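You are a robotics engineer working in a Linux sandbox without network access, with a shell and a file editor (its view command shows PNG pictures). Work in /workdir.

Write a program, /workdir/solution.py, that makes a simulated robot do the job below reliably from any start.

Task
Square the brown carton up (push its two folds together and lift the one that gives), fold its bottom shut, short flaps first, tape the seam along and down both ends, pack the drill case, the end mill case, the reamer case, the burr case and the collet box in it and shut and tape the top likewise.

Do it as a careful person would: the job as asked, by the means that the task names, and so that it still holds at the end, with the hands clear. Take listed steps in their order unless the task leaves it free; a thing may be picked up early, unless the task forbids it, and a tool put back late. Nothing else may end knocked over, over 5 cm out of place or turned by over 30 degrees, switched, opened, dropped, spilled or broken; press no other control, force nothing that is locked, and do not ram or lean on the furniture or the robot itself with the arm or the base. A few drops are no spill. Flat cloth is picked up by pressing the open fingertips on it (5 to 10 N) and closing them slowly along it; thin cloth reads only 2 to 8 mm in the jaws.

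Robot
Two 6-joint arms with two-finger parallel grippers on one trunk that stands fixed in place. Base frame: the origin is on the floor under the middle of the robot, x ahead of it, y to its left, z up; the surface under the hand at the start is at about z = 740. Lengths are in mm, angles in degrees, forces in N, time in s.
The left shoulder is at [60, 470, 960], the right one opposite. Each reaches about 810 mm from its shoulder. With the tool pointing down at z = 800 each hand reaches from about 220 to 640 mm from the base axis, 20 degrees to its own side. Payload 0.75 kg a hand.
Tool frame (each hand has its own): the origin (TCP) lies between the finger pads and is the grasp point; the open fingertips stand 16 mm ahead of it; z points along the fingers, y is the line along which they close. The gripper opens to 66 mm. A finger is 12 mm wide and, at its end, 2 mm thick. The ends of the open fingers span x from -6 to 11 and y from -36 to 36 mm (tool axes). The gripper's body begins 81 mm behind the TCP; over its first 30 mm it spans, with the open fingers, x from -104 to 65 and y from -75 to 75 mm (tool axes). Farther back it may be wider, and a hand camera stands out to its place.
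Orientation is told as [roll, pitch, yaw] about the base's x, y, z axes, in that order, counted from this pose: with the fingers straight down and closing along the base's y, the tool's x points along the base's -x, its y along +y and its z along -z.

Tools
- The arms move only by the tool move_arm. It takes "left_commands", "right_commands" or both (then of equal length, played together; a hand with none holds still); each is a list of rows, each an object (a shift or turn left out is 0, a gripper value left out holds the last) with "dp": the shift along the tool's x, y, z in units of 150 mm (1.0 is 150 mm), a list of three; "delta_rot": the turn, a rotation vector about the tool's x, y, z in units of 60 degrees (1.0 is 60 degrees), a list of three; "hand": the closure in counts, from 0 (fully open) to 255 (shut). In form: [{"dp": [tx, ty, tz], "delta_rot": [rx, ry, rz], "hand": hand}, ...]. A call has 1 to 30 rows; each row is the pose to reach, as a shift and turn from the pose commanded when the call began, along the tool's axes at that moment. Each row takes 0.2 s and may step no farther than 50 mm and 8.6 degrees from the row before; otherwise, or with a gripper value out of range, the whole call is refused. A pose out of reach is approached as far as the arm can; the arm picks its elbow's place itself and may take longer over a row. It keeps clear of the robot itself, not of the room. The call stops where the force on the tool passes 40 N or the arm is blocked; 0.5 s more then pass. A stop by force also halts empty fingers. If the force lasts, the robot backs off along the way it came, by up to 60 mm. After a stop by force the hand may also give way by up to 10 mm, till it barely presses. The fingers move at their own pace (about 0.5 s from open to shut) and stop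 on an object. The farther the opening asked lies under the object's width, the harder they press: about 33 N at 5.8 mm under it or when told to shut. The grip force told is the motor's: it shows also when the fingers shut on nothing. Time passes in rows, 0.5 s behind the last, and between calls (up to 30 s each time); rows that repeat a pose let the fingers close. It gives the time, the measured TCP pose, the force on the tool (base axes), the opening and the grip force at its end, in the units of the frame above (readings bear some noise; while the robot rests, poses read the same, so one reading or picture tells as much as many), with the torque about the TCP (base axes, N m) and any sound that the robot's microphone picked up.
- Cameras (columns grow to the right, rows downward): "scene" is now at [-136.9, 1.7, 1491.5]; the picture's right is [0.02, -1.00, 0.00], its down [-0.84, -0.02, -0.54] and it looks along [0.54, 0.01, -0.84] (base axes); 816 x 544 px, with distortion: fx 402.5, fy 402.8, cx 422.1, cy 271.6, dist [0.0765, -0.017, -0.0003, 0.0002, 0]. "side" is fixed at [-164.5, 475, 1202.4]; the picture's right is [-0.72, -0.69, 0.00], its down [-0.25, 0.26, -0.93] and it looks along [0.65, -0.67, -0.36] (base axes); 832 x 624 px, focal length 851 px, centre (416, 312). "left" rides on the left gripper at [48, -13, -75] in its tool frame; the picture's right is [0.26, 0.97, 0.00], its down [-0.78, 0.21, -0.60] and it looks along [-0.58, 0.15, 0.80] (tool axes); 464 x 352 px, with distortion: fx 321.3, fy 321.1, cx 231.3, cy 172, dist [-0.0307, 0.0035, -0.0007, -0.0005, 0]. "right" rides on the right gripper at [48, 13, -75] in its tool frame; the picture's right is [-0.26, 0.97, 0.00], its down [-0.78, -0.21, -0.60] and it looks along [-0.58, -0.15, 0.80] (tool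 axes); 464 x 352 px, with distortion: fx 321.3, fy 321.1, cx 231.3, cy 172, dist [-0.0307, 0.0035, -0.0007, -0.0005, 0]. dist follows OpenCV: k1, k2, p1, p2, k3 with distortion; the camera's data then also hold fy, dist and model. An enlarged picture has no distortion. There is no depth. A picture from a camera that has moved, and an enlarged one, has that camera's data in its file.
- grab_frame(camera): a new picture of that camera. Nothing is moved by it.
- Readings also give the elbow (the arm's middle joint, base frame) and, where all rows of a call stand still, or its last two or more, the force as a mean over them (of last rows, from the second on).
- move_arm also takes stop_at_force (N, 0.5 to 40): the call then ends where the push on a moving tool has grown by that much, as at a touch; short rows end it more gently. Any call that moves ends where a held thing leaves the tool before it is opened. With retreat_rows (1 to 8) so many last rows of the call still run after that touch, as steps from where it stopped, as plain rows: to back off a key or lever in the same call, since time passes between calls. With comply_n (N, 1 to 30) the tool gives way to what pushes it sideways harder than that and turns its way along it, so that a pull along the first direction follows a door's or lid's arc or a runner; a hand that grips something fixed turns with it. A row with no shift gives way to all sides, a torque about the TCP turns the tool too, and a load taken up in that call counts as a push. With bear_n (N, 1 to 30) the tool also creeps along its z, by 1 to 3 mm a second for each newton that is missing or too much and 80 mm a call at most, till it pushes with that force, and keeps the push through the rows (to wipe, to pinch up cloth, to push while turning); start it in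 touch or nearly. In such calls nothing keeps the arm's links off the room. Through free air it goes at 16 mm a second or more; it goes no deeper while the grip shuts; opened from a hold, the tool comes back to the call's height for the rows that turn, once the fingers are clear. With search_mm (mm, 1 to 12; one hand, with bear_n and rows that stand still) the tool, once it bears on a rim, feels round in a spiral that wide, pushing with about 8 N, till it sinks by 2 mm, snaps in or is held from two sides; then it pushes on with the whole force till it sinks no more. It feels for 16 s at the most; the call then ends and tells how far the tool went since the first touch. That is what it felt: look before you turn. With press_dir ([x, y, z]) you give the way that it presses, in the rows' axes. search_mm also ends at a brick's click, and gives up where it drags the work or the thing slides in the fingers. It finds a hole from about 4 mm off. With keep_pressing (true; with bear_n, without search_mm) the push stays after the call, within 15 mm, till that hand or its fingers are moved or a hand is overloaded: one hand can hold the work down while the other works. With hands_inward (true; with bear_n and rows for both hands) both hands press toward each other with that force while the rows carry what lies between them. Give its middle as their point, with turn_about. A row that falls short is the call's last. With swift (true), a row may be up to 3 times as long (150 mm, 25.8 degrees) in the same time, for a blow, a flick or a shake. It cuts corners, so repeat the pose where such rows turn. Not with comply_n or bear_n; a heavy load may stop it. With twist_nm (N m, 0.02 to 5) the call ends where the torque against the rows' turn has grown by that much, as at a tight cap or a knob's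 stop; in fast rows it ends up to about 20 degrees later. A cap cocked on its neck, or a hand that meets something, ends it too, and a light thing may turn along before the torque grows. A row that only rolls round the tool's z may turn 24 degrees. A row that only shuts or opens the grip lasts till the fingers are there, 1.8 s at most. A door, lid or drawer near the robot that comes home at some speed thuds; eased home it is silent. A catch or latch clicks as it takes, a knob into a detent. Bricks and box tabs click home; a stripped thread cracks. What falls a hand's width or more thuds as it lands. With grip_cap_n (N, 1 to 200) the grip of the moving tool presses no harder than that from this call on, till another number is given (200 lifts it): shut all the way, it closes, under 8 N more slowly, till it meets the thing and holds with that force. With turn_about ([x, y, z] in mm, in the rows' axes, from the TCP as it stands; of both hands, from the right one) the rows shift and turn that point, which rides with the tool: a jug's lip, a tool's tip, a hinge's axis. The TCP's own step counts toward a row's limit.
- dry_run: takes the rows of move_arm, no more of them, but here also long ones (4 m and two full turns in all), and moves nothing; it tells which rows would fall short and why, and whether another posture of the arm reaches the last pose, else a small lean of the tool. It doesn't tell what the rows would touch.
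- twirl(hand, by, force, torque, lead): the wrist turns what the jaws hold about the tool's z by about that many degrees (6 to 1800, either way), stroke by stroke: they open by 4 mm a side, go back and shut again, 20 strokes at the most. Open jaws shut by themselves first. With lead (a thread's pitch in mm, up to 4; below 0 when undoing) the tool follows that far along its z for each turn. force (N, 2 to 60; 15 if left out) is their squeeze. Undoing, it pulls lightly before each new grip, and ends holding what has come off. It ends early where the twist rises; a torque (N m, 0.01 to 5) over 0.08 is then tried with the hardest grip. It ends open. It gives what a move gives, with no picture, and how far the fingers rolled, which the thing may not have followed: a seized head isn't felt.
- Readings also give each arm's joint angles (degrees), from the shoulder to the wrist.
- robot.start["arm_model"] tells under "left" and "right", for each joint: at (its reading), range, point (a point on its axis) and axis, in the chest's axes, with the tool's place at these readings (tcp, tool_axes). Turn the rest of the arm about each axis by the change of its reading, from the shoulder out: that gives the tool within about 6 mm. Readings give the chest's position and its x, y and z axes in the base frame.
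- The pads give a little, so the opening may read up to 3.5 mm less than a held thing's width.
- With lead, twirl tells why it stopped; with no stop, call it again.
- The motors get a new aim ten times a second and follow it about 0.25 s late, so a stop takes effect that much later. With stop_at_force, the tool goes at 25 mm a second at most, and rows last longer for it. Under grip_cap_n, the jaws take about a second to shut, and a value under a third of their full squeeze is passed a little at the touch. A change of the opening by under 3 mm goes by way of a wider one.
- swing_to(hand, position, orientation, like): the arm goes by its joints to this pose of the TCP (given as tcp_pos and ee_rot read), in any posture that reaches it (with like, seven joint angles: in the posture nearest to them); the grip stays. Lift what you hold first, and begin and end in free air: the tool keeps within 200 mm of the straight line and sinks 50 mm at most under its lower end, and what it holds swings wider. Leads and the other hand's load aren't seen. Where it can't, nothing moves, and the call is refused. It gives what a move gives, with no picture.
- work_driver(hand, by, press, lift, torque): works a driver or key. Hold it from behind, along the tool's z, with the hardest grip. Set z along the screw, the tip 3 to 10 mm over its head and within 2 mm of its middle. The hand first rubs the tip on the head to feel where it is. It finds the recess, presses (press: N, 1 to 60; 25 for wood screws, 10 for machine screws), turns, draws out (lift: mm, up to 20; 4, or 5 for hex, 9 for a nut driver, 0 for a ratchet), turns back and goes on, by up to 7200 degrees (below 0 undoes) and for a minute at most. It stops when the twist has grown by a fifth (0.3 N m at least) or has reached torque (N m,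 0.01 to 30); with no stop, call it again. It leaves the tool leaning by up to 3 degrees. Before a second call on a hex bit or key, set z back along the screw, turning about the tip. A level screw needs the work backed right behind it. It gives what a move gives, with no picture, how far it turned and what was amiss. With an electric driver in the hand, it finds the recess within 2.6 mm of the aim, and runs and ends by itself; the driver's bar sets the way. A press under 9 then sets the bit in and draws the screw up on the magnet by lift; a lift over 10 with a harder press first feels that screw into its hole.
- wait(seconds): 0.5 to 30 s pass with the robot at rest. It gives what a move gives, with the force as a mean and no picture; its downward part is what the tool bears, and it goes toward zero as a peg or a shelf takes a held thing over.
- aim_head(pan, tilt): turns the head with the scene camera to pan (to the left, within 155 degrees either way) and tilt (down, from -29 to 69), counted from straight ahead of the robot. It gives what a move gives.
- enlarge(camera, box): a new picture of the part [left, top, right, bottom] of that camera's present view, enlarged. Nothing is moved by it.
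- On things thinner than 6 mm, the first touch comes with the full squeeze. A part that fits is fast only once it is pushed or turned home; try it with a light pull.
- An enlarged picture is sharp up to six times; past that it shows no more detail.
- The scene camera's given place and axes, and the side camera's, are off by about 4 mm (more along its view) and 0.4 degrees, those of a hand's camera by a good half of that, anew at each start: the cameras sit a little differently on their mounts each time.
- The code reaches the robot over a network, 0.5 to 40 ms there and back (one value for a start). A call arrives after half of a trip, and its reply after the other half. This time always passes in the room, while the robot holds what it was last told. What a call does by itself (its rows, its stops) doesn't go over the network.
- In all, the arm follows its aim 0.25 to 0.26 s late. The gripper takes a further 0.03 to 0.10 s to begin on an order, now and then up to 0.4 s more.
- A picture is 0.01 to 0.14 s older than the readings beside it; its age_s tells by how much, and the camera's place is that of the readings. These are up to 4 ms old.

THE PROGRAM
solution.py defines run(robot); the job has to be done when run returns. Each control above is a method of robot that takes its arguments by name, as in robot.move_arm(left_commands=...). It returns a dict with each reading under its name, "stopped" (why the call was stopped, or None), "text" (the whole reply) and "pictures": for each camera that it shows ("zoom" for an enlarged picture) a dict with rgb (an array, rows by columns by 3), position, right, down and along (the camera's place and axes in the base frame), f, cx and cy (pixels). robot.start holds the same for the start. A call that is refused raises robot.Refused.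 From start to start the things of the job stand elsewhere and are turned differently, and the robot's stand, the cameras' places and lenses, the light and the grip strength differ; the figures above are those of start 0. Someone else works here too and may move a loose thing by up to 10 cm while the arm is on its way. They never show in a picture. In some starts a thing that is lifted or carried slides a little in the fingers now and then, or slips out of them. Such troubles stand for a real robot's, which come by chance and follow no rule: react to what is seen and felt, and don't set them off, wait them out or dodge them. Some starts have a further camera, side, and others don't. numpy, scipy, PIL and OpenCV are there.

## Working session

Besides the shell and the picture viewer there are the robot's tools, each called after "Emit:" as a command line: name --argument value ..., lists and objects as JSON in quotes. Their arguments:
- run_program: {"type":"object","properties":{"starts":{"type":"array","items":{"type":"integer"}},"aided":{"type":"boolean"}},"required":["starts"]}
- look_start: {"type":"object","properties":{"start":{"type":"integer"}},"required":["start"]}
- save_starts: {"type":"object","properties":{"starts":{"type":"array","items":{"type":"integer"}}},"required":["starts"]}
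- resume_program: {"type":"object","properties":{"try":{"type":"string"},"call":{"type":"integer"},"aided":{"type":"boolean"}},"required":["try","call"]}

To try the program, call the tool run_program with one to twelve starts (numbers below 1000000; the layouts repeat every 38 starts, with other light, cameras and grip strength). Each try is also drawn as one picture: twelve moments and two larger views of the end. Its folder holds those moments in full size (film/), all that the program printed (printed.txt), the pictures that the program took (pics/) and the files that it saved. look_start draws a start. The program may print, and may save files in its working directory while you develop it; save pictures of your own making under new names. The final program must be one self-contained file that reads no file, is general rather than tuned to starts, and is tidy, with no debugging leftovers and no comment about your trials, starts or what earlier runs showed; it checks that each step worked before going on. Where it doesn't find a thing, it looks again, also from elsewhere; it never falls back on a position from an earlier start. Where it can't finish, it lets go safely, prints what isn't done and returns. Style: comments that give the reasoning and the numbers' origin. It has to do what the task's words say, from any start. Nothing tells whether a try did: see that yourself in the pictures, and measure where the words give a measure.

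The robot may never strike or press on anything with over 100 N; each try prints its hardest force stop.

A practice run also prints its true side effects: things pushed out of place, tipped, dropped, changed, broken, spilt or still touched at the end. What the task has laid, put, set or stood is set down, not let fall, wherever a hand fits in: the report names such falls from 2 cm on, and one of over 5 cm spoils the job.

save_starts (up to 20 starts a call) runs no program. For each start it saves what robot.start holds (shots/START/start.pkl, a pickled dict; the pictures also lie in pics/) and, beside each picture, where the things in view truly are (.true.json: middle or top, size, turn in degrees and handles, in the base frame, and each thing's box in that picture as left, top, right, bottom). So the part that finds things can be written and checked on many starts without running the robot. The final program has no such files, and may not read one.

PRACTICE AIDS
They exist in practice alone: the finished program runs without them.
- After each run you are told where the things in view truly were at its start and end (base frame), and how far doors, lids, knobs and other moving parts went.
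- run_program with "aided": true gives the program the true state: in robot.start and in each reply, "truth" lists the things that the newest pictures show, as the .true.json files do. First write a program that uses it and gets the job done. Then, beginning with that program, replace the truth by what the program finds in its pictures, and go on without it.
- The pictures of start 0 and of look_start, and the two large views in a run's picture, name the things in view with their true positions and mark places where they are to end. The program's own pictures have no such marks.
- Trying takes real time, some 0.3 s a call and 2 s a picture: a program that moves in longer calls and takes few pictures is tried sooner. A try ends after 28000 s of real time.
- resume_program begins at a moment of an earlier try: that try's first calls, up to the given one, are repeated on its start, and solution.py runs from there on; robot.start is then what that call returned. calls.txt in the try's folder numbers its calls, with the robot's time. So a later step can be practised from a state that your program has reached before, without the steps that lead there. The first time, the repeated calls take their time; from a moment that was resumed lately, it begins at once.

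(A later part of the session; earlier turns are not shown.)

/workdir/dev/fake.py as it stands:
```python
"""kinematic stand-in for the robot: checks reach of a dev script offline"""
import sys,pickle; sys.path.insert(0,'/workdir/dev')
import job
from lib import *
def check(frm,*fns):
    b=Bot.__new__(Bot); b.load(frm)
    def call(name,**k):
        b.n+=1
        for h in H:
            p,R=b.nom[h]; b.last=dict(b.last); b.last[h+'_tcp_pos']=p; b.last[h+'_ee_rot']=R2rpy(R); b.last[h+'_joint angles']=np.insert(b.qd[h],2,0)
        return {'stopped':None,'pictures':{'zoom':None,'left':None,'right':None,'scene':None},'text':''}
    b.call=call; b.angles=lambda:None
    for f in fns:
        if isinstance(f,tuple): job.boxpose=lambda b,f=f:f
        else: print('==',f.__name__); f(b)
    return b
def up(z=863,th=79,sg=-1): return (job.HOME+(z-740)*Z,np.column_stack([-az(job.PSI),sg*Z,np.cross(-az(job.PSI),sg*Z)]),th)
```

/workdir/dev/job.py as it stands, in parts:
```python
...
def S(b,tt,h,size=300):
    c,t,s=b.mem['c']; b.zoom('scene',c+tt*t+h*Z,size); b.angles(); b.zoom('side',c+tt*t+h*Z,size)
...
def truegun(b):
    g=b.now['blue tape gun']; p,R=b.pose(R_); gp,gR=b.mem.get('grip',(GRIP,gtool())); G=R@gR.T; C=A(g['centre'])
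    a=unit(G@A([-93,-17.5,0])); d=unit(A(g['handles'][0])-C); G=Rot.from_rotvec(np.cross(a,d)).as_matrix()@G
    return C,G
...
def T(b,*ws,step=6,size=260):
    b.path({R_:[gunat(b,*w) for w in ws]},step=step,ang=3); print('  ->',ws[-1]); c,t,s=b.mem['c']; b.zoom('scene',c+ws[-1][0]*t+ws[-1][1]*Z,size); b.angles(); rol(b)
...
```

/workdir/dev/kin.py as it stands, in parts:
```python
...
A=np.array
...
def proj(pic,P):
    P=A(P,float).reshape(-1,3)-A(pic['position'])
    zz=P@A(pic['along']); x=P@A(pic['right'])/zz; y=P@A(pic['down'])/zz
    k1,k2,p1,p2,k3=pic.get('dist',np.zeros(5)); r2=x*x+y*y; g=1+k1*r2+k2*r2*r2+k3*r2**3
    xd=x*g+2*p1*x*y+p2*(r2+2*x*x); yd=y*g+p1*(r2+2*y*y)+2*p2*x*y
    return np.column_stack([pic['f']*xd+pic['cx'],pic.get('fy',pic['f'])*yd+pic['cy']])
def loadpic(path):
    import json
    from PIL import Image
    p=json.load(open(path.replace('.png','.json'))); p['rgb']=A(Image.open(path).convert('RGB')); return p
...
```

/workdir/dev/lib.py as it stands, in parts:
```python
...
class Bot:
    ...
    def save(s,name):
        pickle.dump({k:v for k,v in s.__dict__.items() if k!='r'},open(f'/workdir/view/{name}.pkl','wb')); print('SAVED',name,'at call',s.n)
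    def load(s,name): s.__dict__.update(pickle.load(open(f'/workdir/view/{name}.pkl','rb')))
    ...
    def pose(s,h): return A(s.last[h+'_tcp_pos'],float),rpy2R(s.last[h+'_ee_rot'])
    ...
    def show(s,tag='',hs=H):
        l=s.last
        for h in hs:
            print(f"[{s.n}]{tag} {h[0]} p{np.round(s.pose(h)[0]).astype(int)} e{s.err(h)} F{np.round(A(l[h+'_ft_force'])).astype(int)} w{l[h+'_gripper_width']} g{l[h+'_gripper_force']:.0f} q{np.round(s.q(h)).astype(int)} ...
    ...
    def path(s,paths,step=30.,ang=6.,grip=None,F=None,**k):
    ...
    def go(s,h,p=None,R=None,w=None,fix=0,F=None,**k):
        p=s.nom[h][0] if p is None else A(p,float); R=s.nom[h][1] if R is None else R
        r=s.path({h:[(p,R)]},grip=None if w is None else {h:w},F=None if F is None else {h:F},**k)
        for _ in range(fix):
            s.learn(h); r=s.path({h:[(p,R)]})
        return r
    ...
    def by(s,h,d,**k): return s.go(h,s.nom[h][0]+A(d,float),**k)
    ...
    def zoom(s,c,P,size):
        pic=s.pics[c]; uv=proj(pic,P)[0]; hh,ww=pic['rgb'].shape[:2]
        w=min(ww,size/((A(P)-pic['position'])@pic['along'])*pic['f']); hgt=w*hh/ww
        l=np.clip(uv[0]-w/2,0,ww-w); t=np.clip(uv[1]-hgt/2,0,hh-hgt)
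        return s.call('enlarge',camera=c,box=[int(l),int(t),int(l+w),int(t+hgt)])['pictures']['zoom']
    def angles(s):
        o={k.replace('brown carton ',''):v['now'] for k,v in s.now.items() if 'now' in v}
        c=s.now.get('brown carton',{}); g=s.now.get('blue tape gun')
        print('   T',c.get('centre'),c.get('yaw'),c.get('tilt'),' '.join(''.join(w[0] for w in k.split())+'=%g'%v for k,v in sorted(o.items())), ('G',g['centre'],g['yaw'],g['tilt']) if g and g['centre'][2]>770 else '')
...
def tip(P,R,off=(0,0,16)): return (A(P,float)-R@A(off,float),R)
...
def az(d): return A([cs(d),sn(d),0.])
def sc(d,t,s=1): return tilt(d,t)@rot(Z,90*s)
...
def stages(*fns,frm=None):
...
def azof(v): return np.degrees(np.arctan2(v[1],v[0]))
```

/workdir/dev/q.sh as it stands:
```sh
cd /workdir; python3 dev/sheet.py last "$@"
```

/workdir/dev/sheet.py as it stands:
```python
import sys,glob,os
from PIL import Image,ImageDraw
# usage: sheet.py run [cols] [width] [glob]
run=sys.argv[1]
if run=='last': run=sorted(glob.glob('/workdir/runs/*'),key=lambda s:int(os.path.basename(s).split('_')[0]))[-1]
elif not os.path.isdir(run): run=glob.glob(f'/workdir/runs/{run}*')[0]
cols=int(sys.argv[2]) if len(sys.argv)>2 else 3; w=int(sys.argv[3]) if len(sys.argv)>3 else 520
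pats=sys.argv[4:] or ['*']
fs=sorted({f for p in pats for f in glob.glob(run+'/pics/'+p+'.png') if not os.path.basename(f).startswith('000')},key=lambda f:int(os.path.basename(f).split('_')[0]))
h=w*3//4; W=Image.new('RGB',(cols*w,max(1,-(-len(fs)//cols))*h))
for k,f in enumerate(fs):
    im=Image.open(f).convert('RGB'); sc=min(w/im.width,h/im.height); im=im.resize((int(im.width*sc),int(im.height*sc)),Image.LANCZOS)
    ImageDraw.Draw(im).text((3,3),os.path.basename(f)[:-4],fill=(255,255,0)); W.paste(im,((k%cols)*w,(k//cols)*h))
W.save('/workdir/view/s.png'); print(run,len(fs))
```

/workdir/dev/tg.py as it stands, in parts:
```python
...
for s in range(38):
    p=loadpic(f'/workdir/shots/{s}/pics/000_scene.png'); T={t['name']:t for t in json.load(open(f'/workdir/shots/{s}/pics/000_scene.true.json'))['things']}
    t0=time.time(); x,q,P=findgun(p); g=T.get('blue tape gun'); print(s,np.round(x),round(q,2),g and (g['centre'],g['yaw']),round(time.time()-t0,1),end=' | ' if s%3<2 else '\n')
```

Emit:
resume_program --try "032_start34" --call 91 --aided true

```text
start 34: the program ran to its end; ended at 179 s after 14 calls; force stops 0; side effects: pk carton back bottom is still touched; pk carton front bottom is still touched; pk gun is still touched; picture: runs/033_start34/film.png
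truly, at the start (base frame, mm): brown carton middle [416.0, -64.0, 742.0], turned -77.0 degrees; drill case middle [472.0, 144.0, 751.0], turned -87.0 degrees; brown carton inside top [375.0, -74.0, 818.0], turned -77.0 degrees; end mill case middle [502.0, 323.0, 752.0], turned -127.0 degrees; reamer case middle [638.0, 231.0, 753.0], turned 14.0 degrees; burr case middle [320.0, 191.0, 750.0], turned -66.0 degrees; collet box middle [614.0, 320.0, 764.0], turned -37.0 degrees; brown carton left bottom flap middle [330.0, -58.0, 748.0], turned to 0.0 degrees (shut 90.0, open 0.0); brown carton front bottom flap middle [332.0, -84.0, 742.0], turned to 0.0 degrees (shut 90.0, open 0.0); brown carton back bottom flap middle [366.0, -230.0, 751.0], turned to 0.0 degrees (shut 90.0, open 0.0); brown carton left wall middle [411.0, -40.0, 748.0], turned to 2.0 degrees (shut 90.0, open 0.0); brown carton back wall middle [450.0, -210.0, 751.0], turned to 178.0 degrees (shut 90.0, open 0.0); brown carton left top flap middle [491.0, -21.0, 748.0], turned to 0.0 degrees (shut 90.0, open 0.0); brown carton front top flap middle [500.0, -45.0, 742.0], turned to 0.0 degrees (shut 90.0, open 0.0); brown carton back top flap middle [534.0, -191.0, 751.0], turned to 0.0 degrees (shut 90.0, open 0.0)
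truly, at the end (base frame, mm): brown carton middle [330.0, -143.0, 864.0], turned -34.0 degrees; drill case middle [472.0, 144.0, 751.0], turned -87.0 degrees; brown carton inside top [373.0, -79.0, 906.0], turned -34.0 degrees; end mill case middle [502.0, 323.0, 752.0], turned -127.0 degrees; reamer case middle [638.0, 231.0, 753.0], turned 14.0 degrees; burr case middle [320.0, 191.0, 750.0], turned -66.0 degrees; collet box middle [614.0, 320.0, 764.0], turned -37.0 degrees; brown carton left bottom flap middle [321.0, -45.0, 908.0], turned to 90.4 degrees (shut 90.0, open 0.0); brown carton front bottom flap middle [351.0, -111.0, 912.0], turned to 90.1 degrees (shut 90.0, open 0.0); brown carton back bottom flap middle [396.0, -49.0, 912.0], turned to 90.3 degrees (shut 90.0, open 0.0); blue tape gun middle [447.0, -135.0, 1061.0], turned 158.0 degrees; brown carton left wall middle [289.0, -23.0, 864.0], turned to 89.0 degrees (shut 90.0, open 0.0); brown carton back wall middle [418.0, -17.0, 864.0], turned to 91.0 degrees (shut 90.0, open 0.0); brown carton left top flap middle [289.0, -23.0, 781.0], turned to 0.0 degrees (shut 90.0, open 0.0); brown carton back top flap middle [417.0, -18.0, 778.0], turned to 1.6 degrees (shut 90.0, open 0.0); brown carton front top flap middle [330.0, -143.0, 778.0], turned to -0.4 degrees (shut 90.0, open 0.0)
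truly, parts that move: brown carton left bottom flap turns from 90 (shut) to 0 (open) degrees: 0 at the start, 0 to 90.5 on the way, 90.4 at the end; brown carton front bottom flap turns from 90 (shut) to 0 (open) degrees: 0 at the start, 0 to 90.1 on the way, 90.1 at the end; brown carton back bottom flap turns from 90 (shut) to 0 (open) degrees: 0 at the start, 0 to 90.3 on the way, 90.3 at the end; brown carton left wall turns from 90 (shut) to 0 (open) degrees: 2 at the start, 2 to 89 on the way, 89 at the end; brown carton back wall turns from 90 (shut) to 0 (open) degrees: 178 at the start, 91 to 178 on the way, 91 at the end; brown carton left top flap turns from 90 (shut) to 0 (open) degrees: 0 at the start, 0 to 0 on the way, 0 at the end; brown carton front top flap turns from 90 (shut) to 0 (open) degrees: 0 at the start, -0.4 to 0.7 on the way, -0.4 at the end; brown carton back top flap turns from 90 (shut) to 0 (open) degrees: 0 at the start, 0 to 1.6 on the way, 1.6 at the end
```

```bash
cd /workdir; cat view/log.txt; sh dev/q.sh 3 520 '11[8-9]*' '1[2-9]*'
```

```text
== tape1
(array([-34.5, -18.5,  -0.1]), array([[ 0.6,  0. ,  0.8],
       [-0. , -1. ,  0. ],
       [ 0.8, -0. , -0.6]]))
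  -> (-135, -50, 282)
   T [330.0, -143.0, 864.0] -34.0 90 bbf=90.3 bw=91 fbf=89.4 lbf=90.4 ltf=0 lw=89 rbf=90.3 rw=89 ('G', [553.0, -202.0, 991.0], 147.0, 90)
   roller read [-137.6   -0.7  -48.9] F [-3.7 -5.9 -4.1] w 21.7 true [-138.     0.6  -48.8] al 282
  -> (-116, -50, 282, (3, 0))
   T [330.0, -143.0, 864.0] -34.0 90 bbf=90.3 bw=91 fbf=89.4 lbf=90.4 ltf=0 lw=89 rbf=90.3 rw=89 ('G', [535.0, -189.0, 992.0], 148.0, 90)
   roller read [-116.1   -0.2  -47.7] F [-4.8 -6.  -4.7] w 21.7 true [-115.1   -0.8  -47.3] al 282
  -> (-116, -20, 282, (3, 1))
   T [330.0, -143.0, 864.0] -34.0 90 bbf=90.3 bw=91 fbf=89.4 lbf=90.4 ltf=0 lw=89 rbf=90.3 rw=89 ('G', [536.0, -188.0, 1023.0], 147.0, 90)
   roller read [-115.2   -2.3  -16.7] F [-3.5 -3.1 -7.6] w 21.7 true [-116.1   -0.6  -16.8] al 282
  -> (-103, 14, 280, (1, -4))
   T [330.0, -143.0, 864.0] -34.0 90 bbf=90.3 bw=91 fbf=89.4 lbf=90.4 ltf=0 lw=89 rbf=90.3 rw=89 ('G', [522.0, -183.0, 1052.0], 154.0, 89)
   roller read [-107.1    3.4   10. ] F [-6.8 -9.1 -1.1] w 21.7 true [-106.2    4.4    9.6] al 280
[100] NOTE heard: rip stopped= None
  -> (-70, 14, 278, (1, -6))
   T [330.0, -143.0, 864.0] -34.0 90 bbf=90.3 bw=91 fbf=89.4 lbf=90.4 ltf=0 lw=89 rbf=90.3 rw=89 ('G', [505.0, -181.0, 1060.0], 151.0, 90)
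   roller read [-101.9    9.    13.1] F [-10.   -5.9   3.5] w 21.9 true [-104.7    9.7   10.7] al 274
[102] NOTE heard: rip stopped= None
  -> (-25, 14, 276, (1, -6))
   T [330.0, -143.0, 864.0] -34.0 90 bbf=90.3 bw=91 fbf=90.1 lbf=90.4 ltf=0 lw=89 rbf=90.3 rw=89 ('G', [447.0, -135.0, 1061.0], 158.0, 89)
   roller read [-26.7   4.1  15.9] F [-3.2 -7.2  3.9] w 21.7 true [-25.3   6.1  14.2] al 276
   T [330.0, -143.0, 864.0] -34.0 90 bbf=90.3 bw=91 fbf=90.1 lbf=90.4 ltf=0 lw=89 rbf=90.3 rw=89 ('G', [447.0, -135.0, 1061.0], 158.0, 89)
SAVED tape1 at call 105
/workdir/runs/033_start34 9
```

View /workdir/view/s.png

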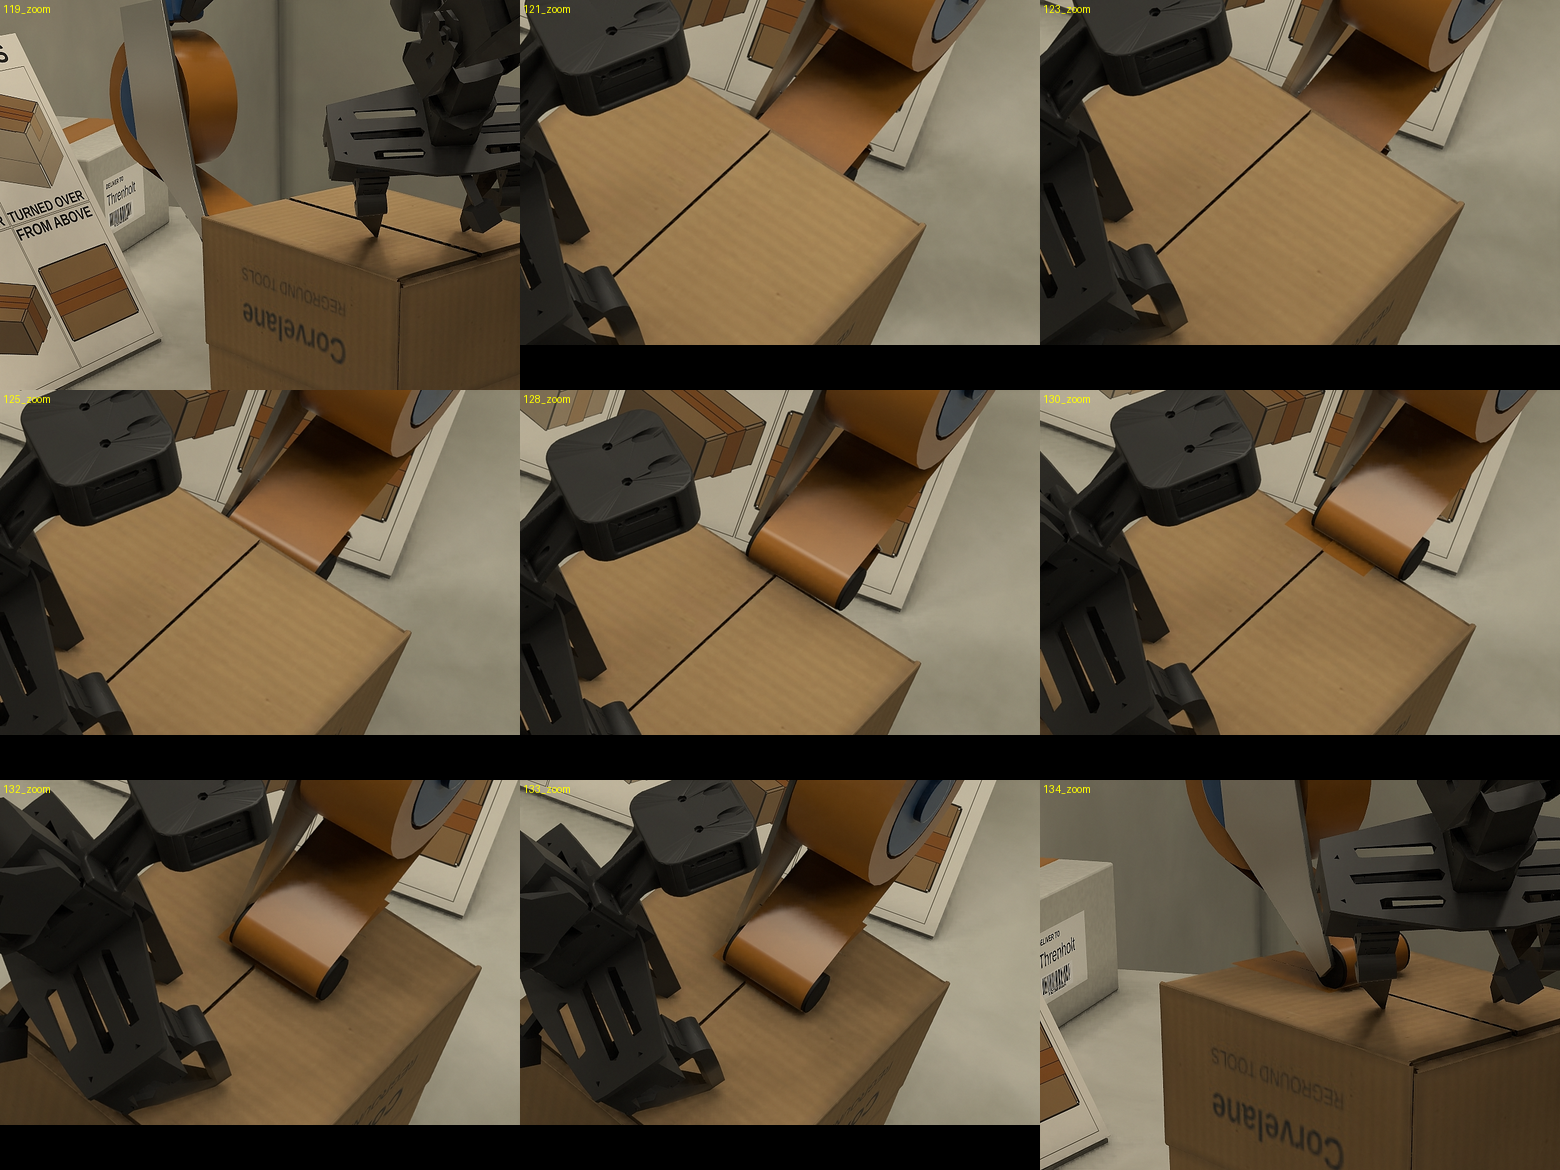

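```bash
cd /workdir; cat >> dev/job.py <<'E'
def tape1(b):
    C,G=truegun(b); p,R=b.pose(R_); b.mem['grip']=(G.T@(p-C),G.T@R)
    T(b,(-135,-55,282),(-116,-55,282),(-116,-55,282,(7,0)))
    T(b,(-116,-35,282,(7,2)));T(b,(-116,-15,282,(7,2)))
    T(b,(-116,2,282,(6,3)),(-112,12,282,(5,1)),(-103,15,280,(4,-2)),(-90,14,279,(4,-5)))
    T(b,(-20,14,276,(3,-7)))
def shift(b):
    c,t,s=b.mem['c']; R=sc(-az(azof(t)-55),40,-1); R=min((sc(-az(azof(t)-55),40,k) for k in(1,-1)),key=lambda r:Rot.from_matrix(r.T@b.nom[L_][1]).magnitude())
    b.by(L_,30*Z+10*t,F=0*Z); b.angles(); P=c+10*t-55*s+2*Z
    b.go(L_,*tip(P+35*Z,R),w=0); S(b,-30,0); b.go(L_,*tip(P,R),step=10); b.go(L_,F=-12*Z); b.show()
def tape2(b):
    T(b,(40,14,272,(3,-7))); T(b,(98,14,255,(3,-7)))
    T(b,(104,14,248,(3,-6)),(112,10,238,(0,-6)),(116,2,230,(-4,-5)),(116,-10,226,(-6,-4))); b.show()
    T(b,(116,-55,222,(-6,-4))); S(b,116,-30); b.show()
    for al in (232,242,252): T(b,(116,-55,al,(-6,-1))); b.zoom('side',b.mem['c'][0]+116*b.mem['c'][1]-40*Z,200)
    T(b,(150,-60,252)); S(b,116,-30)
E
cat > solution.py <<'E'
import sys; sys.path.insert(0,'/workdir/dev')
from job import *
run=stages(tape1,shift,tape2,frm='bring')
E
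cd dev; python3 -c "
from fake import *
b=check('bring',up(),job.tape1,job.shift,job.tape2)" 2>&1 | tail -4 | cut -c1-250
```

```text
  -> (116, -55, 252, (-6, -1))
   roller read [116.   0. -55.] F [-7.  -8.8 -3.2] w 21.8 true [-156.    -9.7  -33.3] al 281
  -> (150, -60, 252)
   roller read [150.   0. -60.] F [-7.  -8.8 -3.2] w 21.8 true [-156.    -9.7  -33.3] al 281
```

Emit:
resume_program --try "032_start34" --call 91 --aided true

```text
start 34: the program ran to its end; ended at 211 s after 39 calls; force stops 0; side effects: pk carton back bottom is still touched; pk gun is still touched; picture: runs/034_start34/film.png
truly, at the start (base frame, mm): brown carton middle [416.0, -64.0, 742.0], turned -77.0 degrees; drill case middle [472.0, 144.0, 751.0], turned -87.0 degrees; brown carton inside top [375.0, -74.0, 818.0], turned -77.0 degrees; end mill case middle [502.0, 323.0, 752.0], turned -127.0 degrees; reamer case middle [638.0, 231.0, 753.0], turned 14.0 degrees; burr case middle [320.0, 191.0, 750.0], turned -66.0 degrees; collet box middle [614.0, 320.0, 764.0], turned -37.0 degrees; brown carton left bottom flap middle [330.0, -58.0, 748.0], turned to 0.0 degrees (shut 90.0, open 0.0); brown carton front bottom flap middle [332.0, -84.0, 742.0], turned to 0.0 degrees (shut 90.0, open 0.0); brown carton back bottom flap middle [366.0, -230.0, 751.0], turned to 0.0 degrees (shut 90.0, open 0.0); brown carton left wall middle [411.0, -40.0, 748.0], turned to 2.0 degrees (shut 90.0, open 0.0); brown carton back wall middle [450.0, -210.0, 751.0], turned to 178.0 degrees (shut 90.0, open 0.0); brown carton left top flap middle [491.0, -21.0, 748.0], turned to 0.0 degrees (shut 90.0, open 0.0); brown carton front top flap middle [500.0, -45.0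, 742.0], turned to 0.0 degrees (shut 90.0, open 0.0); brown carton back top flap middle [534.0, -191.0, 751.0], turned to 0.0 degrees (shut 90.0, open 0.0)
truly, at the end (base frame, mm): brown carton middle [332.0, -139.0, 864.0], turned -34.0 degrees; drill case middle [472.0, 144.0, 751.0], turned -87.0 degrees; brown carton inside top [375.0, -75.0, 906.0], turned -34.0 degrees; end mill case middle [502.0, 323.0, 752.0], turned -127.0 degrees; reamer case middle [638.0, 231.0, 753.0], turned 14.0 degrees; burr case middle [320.0, 191.0, 750.0], turned -66.0 degrees; collet box middle [614.0, 320.0, 764.0], turned -37.0 degrees; brown carton back bottom flap middle [398.0, -44.0, 912.0], turned to 90.3 degrees (shut 90.0, open 0.0); brown carton back wall middle [419.0, -13.0, 864.0], turned to 90.9 degrees (shut 90.0, open 0.0); blue tape gun middle [261.0, -6.0, 1003.0], turned -37.0 degrees; brown carton left bottom flap middle [322.0, -41.0, 908.0], turned to 90.4 degrees (shut 90.0, open 0.0); brown carton front bottom flap middle [353.0, -108.0, 912.0], turned to 90.2 degrees (shut 90.0, open 0.0); brown carton left wall middle [291.0, -19.0, 864.0], turned to 89.1 degrees (shut 90.0, open 0.0); brown carton back top flap middle [418.0, -15.0, 778.0], turned to 3.9 degrees (shut 90.0, open 0.0); brown carton left top flap middle [291.0, -20.0, 781.0], turned to 0.0 degrees (shut 90.0, open 0.0); brown carton front top flap middle [331.0, -141.0, 778.0], turned to -1.9 degrees (shut 90.0, open 0.0)
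truly, parts that move: brown carton left bottom flap turns from 90 (shut) to 0 (open) degrees: 0 at the start, 0 to 90.5 on the way, 90.4 at the end; brown carton front bottom flap turns from 90 (shut) to 0 (open) degrees: 0 at the start, 0 to 90.3 on the way, 90.2 at the end; brown carton back bottom flap turns from 90 (shut) to 0 (open) degrees: 0 at the start, 0 to 90.3 on the way, 90.3 at the end; brown carton left wall turns from 90 (shut) to 0 (open) degrees: 2 at the start, 2 to 89.1 on the way, 89.1 at the end; brown carton back wall turns from 90 (shut) to 0 (open) degrees: 178 at the start, 90.9 to 178 on the way, 90.9 at the end; brown carton left top flap turns from 90 (shut) to 0 (open) degrees: 0 at the start, 0 to 0 on the way, 0 at the end; brown carton front top flap turns from 90 (shut) to 0 (open) degrees: 0 at the start, -1.9 to 0 on the way, -1.9 at the end; brown carton back top flap turns from 90 (shut) to 0 (open) degrees: 0 at the start, 0 to 3.9 on the way, 3.9 at the end
```

```bash
cd /workdir; cut -c1-200 view/log.txt; sh dev/q.sh 4 400 '1[3-9]*'
```

```text
== tape1
  -> (-116, -55, 282, (7, 0))
   T [330.0, -143.0, 864.0] -34.0 90 bbf=90.3 bw=91 fbf=89.4 lbf=90.4 ltf=0 lw=89 rbf=90.3 rw=89 ('G', [532.0, -186.0, 987.0], 147.0, 90)
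   roller read [-108.8   -0.8  -51.9] F [-8.3 -6.6 -3.4] w 21.9 true [-114.7   -0.2  -54.6] al 281
[94] NOTE heard: rip stopped= None
  -> (-116, -35, 282, (7, 2))
   T [330.0, -143.0, 864.0] -34.0 90 bbf=90.3 bw=91 fbf=89.4 lbf=90.4 ltf=0 lw=89 rbf=90.3 rw=89 ('G', [531.0, -182.0, 1009.0], 143.0, 91)
   roller read [-104.2   -4.   -29.1] F [-6.6 -2.8 -8.3] w 22.4 true [-115.    -4.6  -34.5] al 279
[96] NOTE heard: rip stopped= None
  -> (-116, -15, 282, (7, 2))
   T [330.0, -143.0, 864.0] -34.0 90 bbf=90.3 bw=91 fbf=89.4 lbf=90.4 ltf=0 lw=89 rbf=90.3 rw=89 ('G', [531.0, -182.0, 1029.0], 141.0, 91)
   roller read [-103.8   -5.4   -8.5] F [-6.  -2.1 -9. ] w 22.4 true [-115.8   -4.   -14.9] al 279
[98] NOTE heard: rip stopped= None
  -> (-90, 14, 279, (4, -5))
   T [330.0, -143.0, 864.0] -34.0 90 bbf=90.3 bw=91 fbf=90.2 lbf=90.4 ltf=0 lw=89 rbf=90.3 rw=89 ('G', [496.0, -161.0, 1056.0], 150.0, 90)
   roller read [-70.9  -0.6  16.2] F [-4.6 -7.5  1.9] w 21.6 true [-71.6   0.4  14. ] al 280
[100] NOTE heard: rip, rip stopped= None
  -> (-20, 14, 276, (3, -7))
   T [330.0, -143.0, 864.0] -34.0 90 bbf=90.3 bw=91 fbf=90.2 lbf=90.4 ltf=0 lw=89 rbf=90.3 rw=89 ('G', [437.0, -125.0, 1060.0], 152.0, 89)
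   roller read [-10.4   2.1  16.5] F [-3.3 -6.   5.1] w 21.6 true [-9.5  3.6 14.2] al 277
SAVED tape1 at call 101
== shift
   T [330.0, -143.0, 864.0] -34.0 90 bbf=90.3 bw=91 fbf=90.2 lbf=90.4 ltf=0 lw=89 rbf=90.3 rw=89 ('G', [437.0, -125.0, 1060.0], 152.0, 89)
   T [330.0, -140.0, 864.0] -34.0 90 bbf=90.3 btf=3 bw=91 fbf=90.2 lbf=90.4 lw=89 rbf=90.3 rw=89 ('G', [436.0, -125.0, 1059.0], 150.0, 90)
[107] l p[396 -21 923] e[-0.4 -2.4 -3.1] F[ 2 -4 14] w0.0 g4 q[47 32 78 38 44 26] 
[107] r p[ 424 -116 1098] e[-7.8  2.8  0.9] F[4 2 3] w21.6 g27 q[ 38   7  82  19  59 -20] 
SAVED shift at call 107
== tape2
[108] NOTE heard: rip, rip stopped= None
  -> (40, 14, 272, (3, -7))
   T [330.0, -140.0, 864.0] -34.0 90 bbf=90.3 btf=2.9 bw=91 fbf=90.2 lbf=90.4 lw=89 rbf=90.3 rw=89 ('G', [379.0, -88.0, 1063.0], 152.0, 90)
   roller read [50.2  2.1 16.8] F [-1.2 -6.4  5.1] w 21.6 true [52.8  4.1 14.1] al 275
[110] NOTE heard: rip, rip, rip stopped= None
  -> (98, 14, 255, (3, -7))
   T [330.0, -140.0, 864.0] -34.0 90 bbf=90.3 btf=3 bw=91 fbf=90.3 lbf=90.4 ltf=0 lw=89 rbf=90.3 ('G', [294.0, -33.0, 1068.0], -40.0, 89)
   roller read [112.7   3.5  13.2] F [-0.4  3.2 -6. ] w 21.6 true [109.1   8.7   6.9] al 257
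[112] NOTE heard: rip stopped= None
  -> (116, -10, 226, (-6, -4))
   T [330.0, -140.0, 864.0] -34.0 90 bbf=90.3 btf=3.3 bw=91 fbf=90.2 lbf=90.4 ltf=0 lw=89 rbf=90.3 ('G', [237.0, 8.0, 1033.0], -36.0, 89)
   roller read [110.4  -0.   -7. ] F [ 3.8  0.5 -3.1] w 23.0 true [116.6   4.1 -21.9] al 233
[113] l p[396 -20 923] e[-0.  -1.5 -3.1] F[ 2 -3 14] w0.0 g4 q[47 32 78 39 44 26] 
[113] r p[ 201   36 1055] e[ 5.7 -4.9  4.3] F[-3  2 -3] w23.0 g27 q[ 92  23  76 -56  77  35] 
[114] NOTE heard: snap, rip, snap stopped= None
  -> (116, -55, 222, (-6, -4))
   T [331.0, -139.0, 864.0] -34.0 90 bbf=90.3 btf=3.8 bw=91 fbf=90.2 lbf=90.4 ltf=0 lw=89 rbf=90.3 ('G', [228.0, 15.0, 986.0], -37.0, 89)
   roller read [111.9  -1.3 -48.7] F [ 7.5 -1.5  0.1] w 23.1 true [117.    5.5 -64.9] al 228
   T [331.0, -139.0, 864.0] -34.0 90 bbf=90.3 btf=3.8 bw=91 fbf=90.2 lbf=90.4 ltf=0 lw=89 rbf=90.3 ('G', [228.0, 15.0, 986.0], -37.0, 89)
[117] l p[397 -20 923] e[ 0.6 -1.1 -3. ] F[ 1 -3 16] w0.0 g4 q[47 32 78 39 44 26] 
[117] r p[ 191   44 1005] e[ 3.6 -2.5  6.5] F[-5  5  0] w23.1 g27 q[ 94  28  78 -61  76  41] 
  -> (116, -55, 232, (-6, -1))
   T [331.0, -139.0, 864.0] -34.0 90 bbf=90.3 btf=3.8 bw=91 fbf=90.2 lbf=90.4 ltf=0 lw=89 rbf=90.3 ('G', [242.0, 6.0, 1000.0], -35.0, 90)
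   roller read [114.4  -4.2 -43.3] F [13.5 -6.2  0.1] w 23.1 true [122.1   1.3 -57.9] al 237
  -> (116, -55, 242, (-6, -1))
   T [332.0, -139.0, 864.0] -34.0 90 bbf=90.3 btf=3.9 bw=91 fbf=90.2 lbf=90.4 ltf=0 lw=89.1 rbf=90.3 ('G', [257.0, -5.0, 1009.0], -35.0, 90)
   roller read [120.1  -5.3 -41.2] F [12.3 -5.5  2. ] w 23.1 true [131.    3.3 -52.9] al 247
  -> (116, -55, 252, (-6, -1))
   T [332.0, -139.0, 864.0] -34.0 90 bbf=90.3 btf=3.9 bw=90.9 fbf=90.2 lbf=90.4 ltf=0 lw=89.1 rbf=90.3 ('G', [275.0, -17.0, 1016.0], -33.0, 90)
   roller read [123.5  -6.9 -36.1] F [12.6 -4.2  5.3] w 23.0 true [138.    1.6 -44.6] al 258
  -> (150, -60, 252)
   T [332.0, -139.0, 864.0] -34.0 90 bbf=90.3 btf=3.9 bw=90.9 fbf=90.2 lbf=90.4 ltf=0 lw=89.1 rbf=90.3 ('G', [261.0, -6.0, 1003.0], -37.0, 89)
   roller read [140.   -3.8 -49.8] F [-1.5  3.5 -5.3] w 22.9 true [153.6   3.4 -57.9] al 258
   T [332.0, -139.0, 864.0] -34.0 90 bbf=90.3 btf=3.9 bw=90.9 fbf=90.2 lbf=90.4 ltf=0 lw=89.1 rbf=90.3 ('G', [261.0, -6.0, 1003.0], -37.0, 89)
SAVED tape2 at call 130
/workdir/runs/034_start34 18
```

View /workdir/view/s.png

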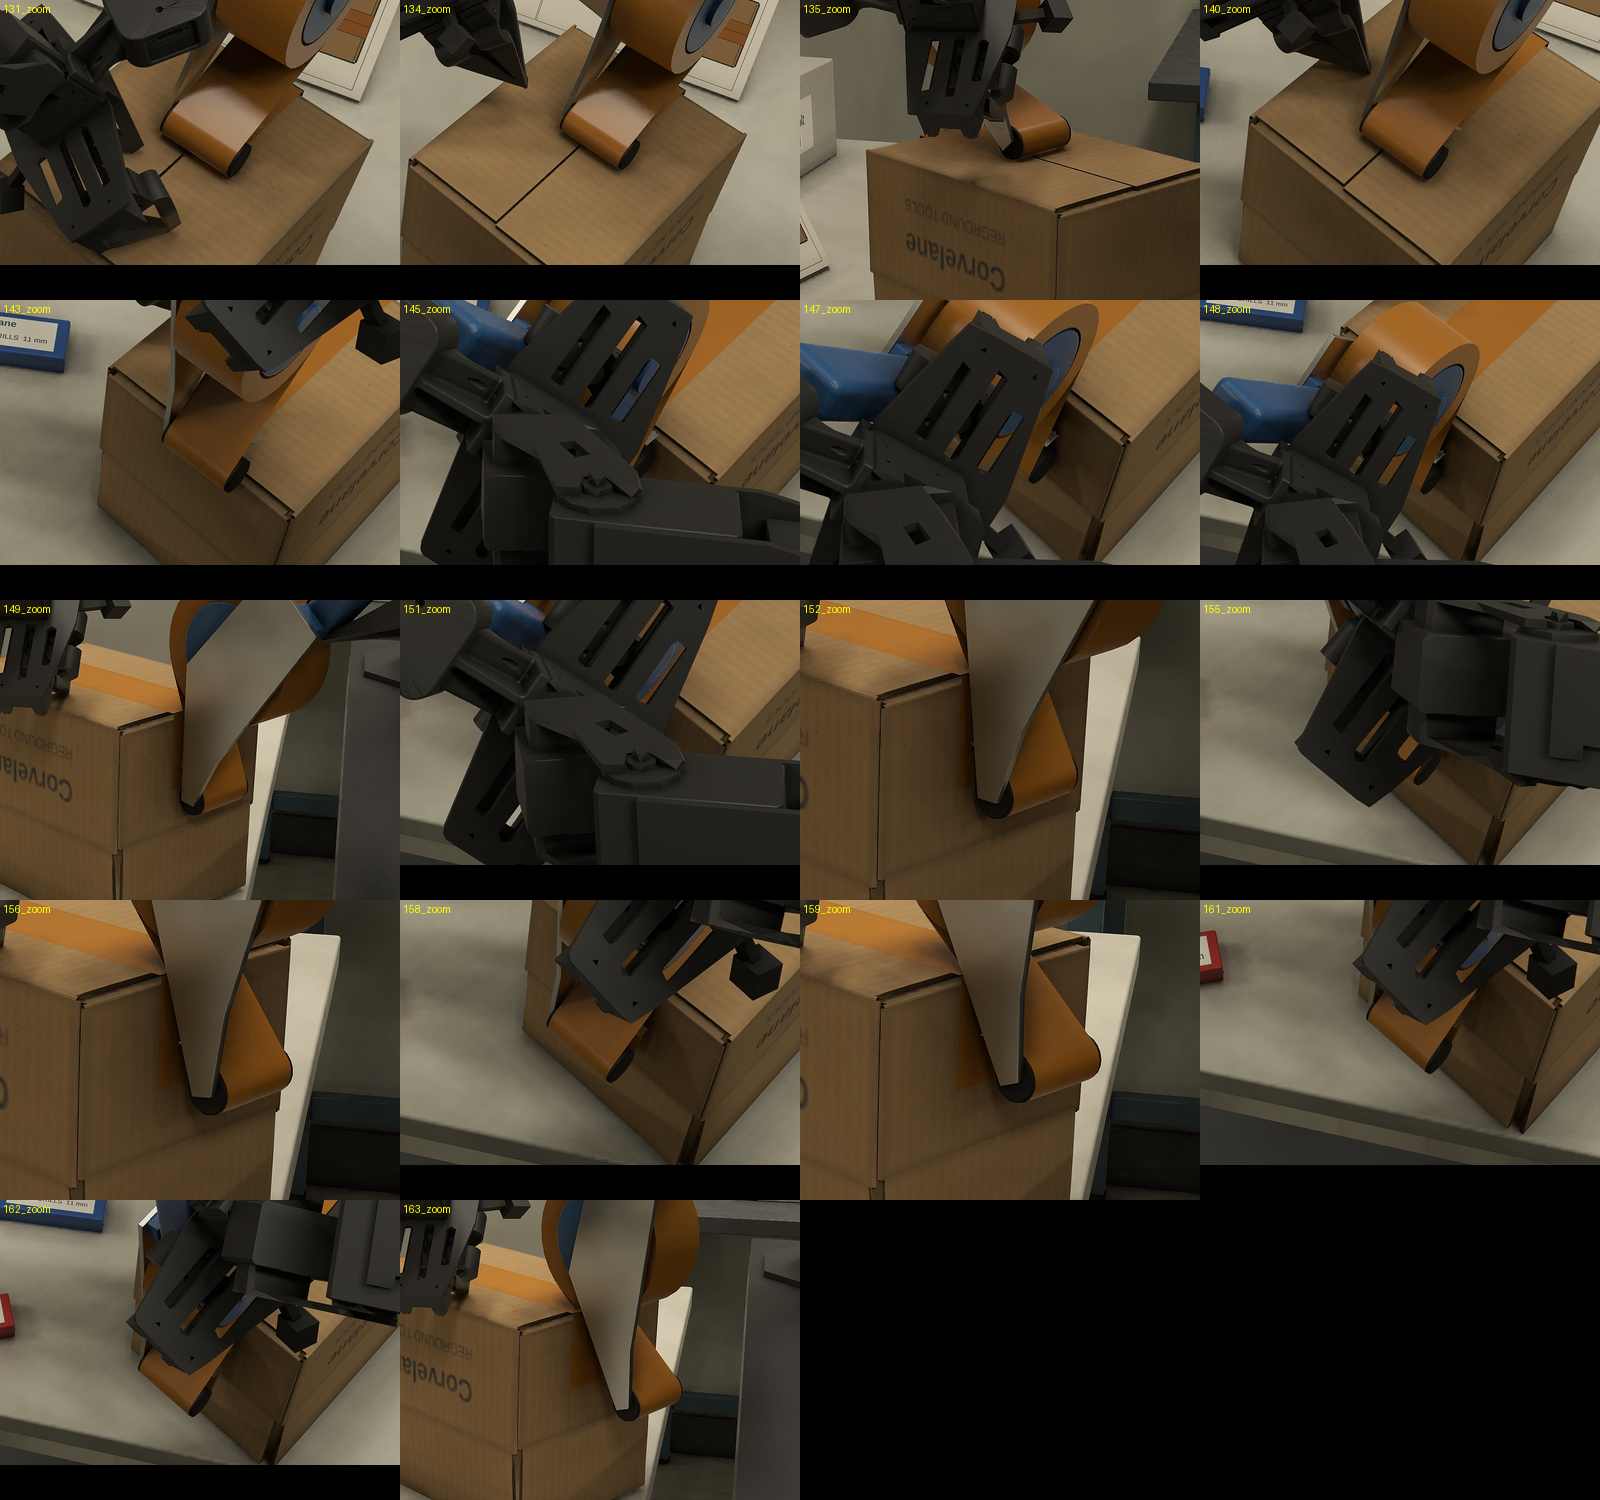

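```bash
cd /workdir; cat > dev/plan.py <<'E'
import sys; sys.path.insert(0,'/workdir/dev')
from vis import *
import json
from PIL import Image
k=.235; W,Hh=int(1330*k),int(800*k); out=np.zeros((Hh*8,W*5,3),np.uint8)
px=lambda P:np.c_[(520-A(P)[:,1])*k,(940-A(P)[:,0])*k].round().astype(np.int32)
for s in range(38):
    p=loadpic(f'/workdir/shots/{s}/pics/000_scene.png'); T={t['name']:t for t in json.load(open(f'/workdir/shots/{s}/pics/000_scene.true.json'))['things']}
    j,i=np.meshgrid(np.arange(W),np.arange(Hh)); uv=proj(p,np.c_[940-i.ravel()/k,520-j.ravel()/k,np.full(i.size,740)]).astype(np.float32).reshape(Hh,W,2)
    im=cv2.remap(p['rgb'],uv[...,0],uv[...,1],cv2.INTER_LINEAR)
    cv2.polylines(im,[px([[260,150],[600,150]]),px([[260,0],[600,0]]),px([[600,200],[600,-400]]),px([[260,200],[260,-400]])],False,(255,0,255),1)
    cv2.putText(im,str(s),(3,Hh-5),0,.5,(255,255,0),1); out[s//5*Hh:(s//5+1)*Hh,s%5*W:(s%5+1)*W]=im
Image.fromarray(out).save('/workdir/view/s.png')
E
python3 dev/plan.py
```

```text
(no output)
```

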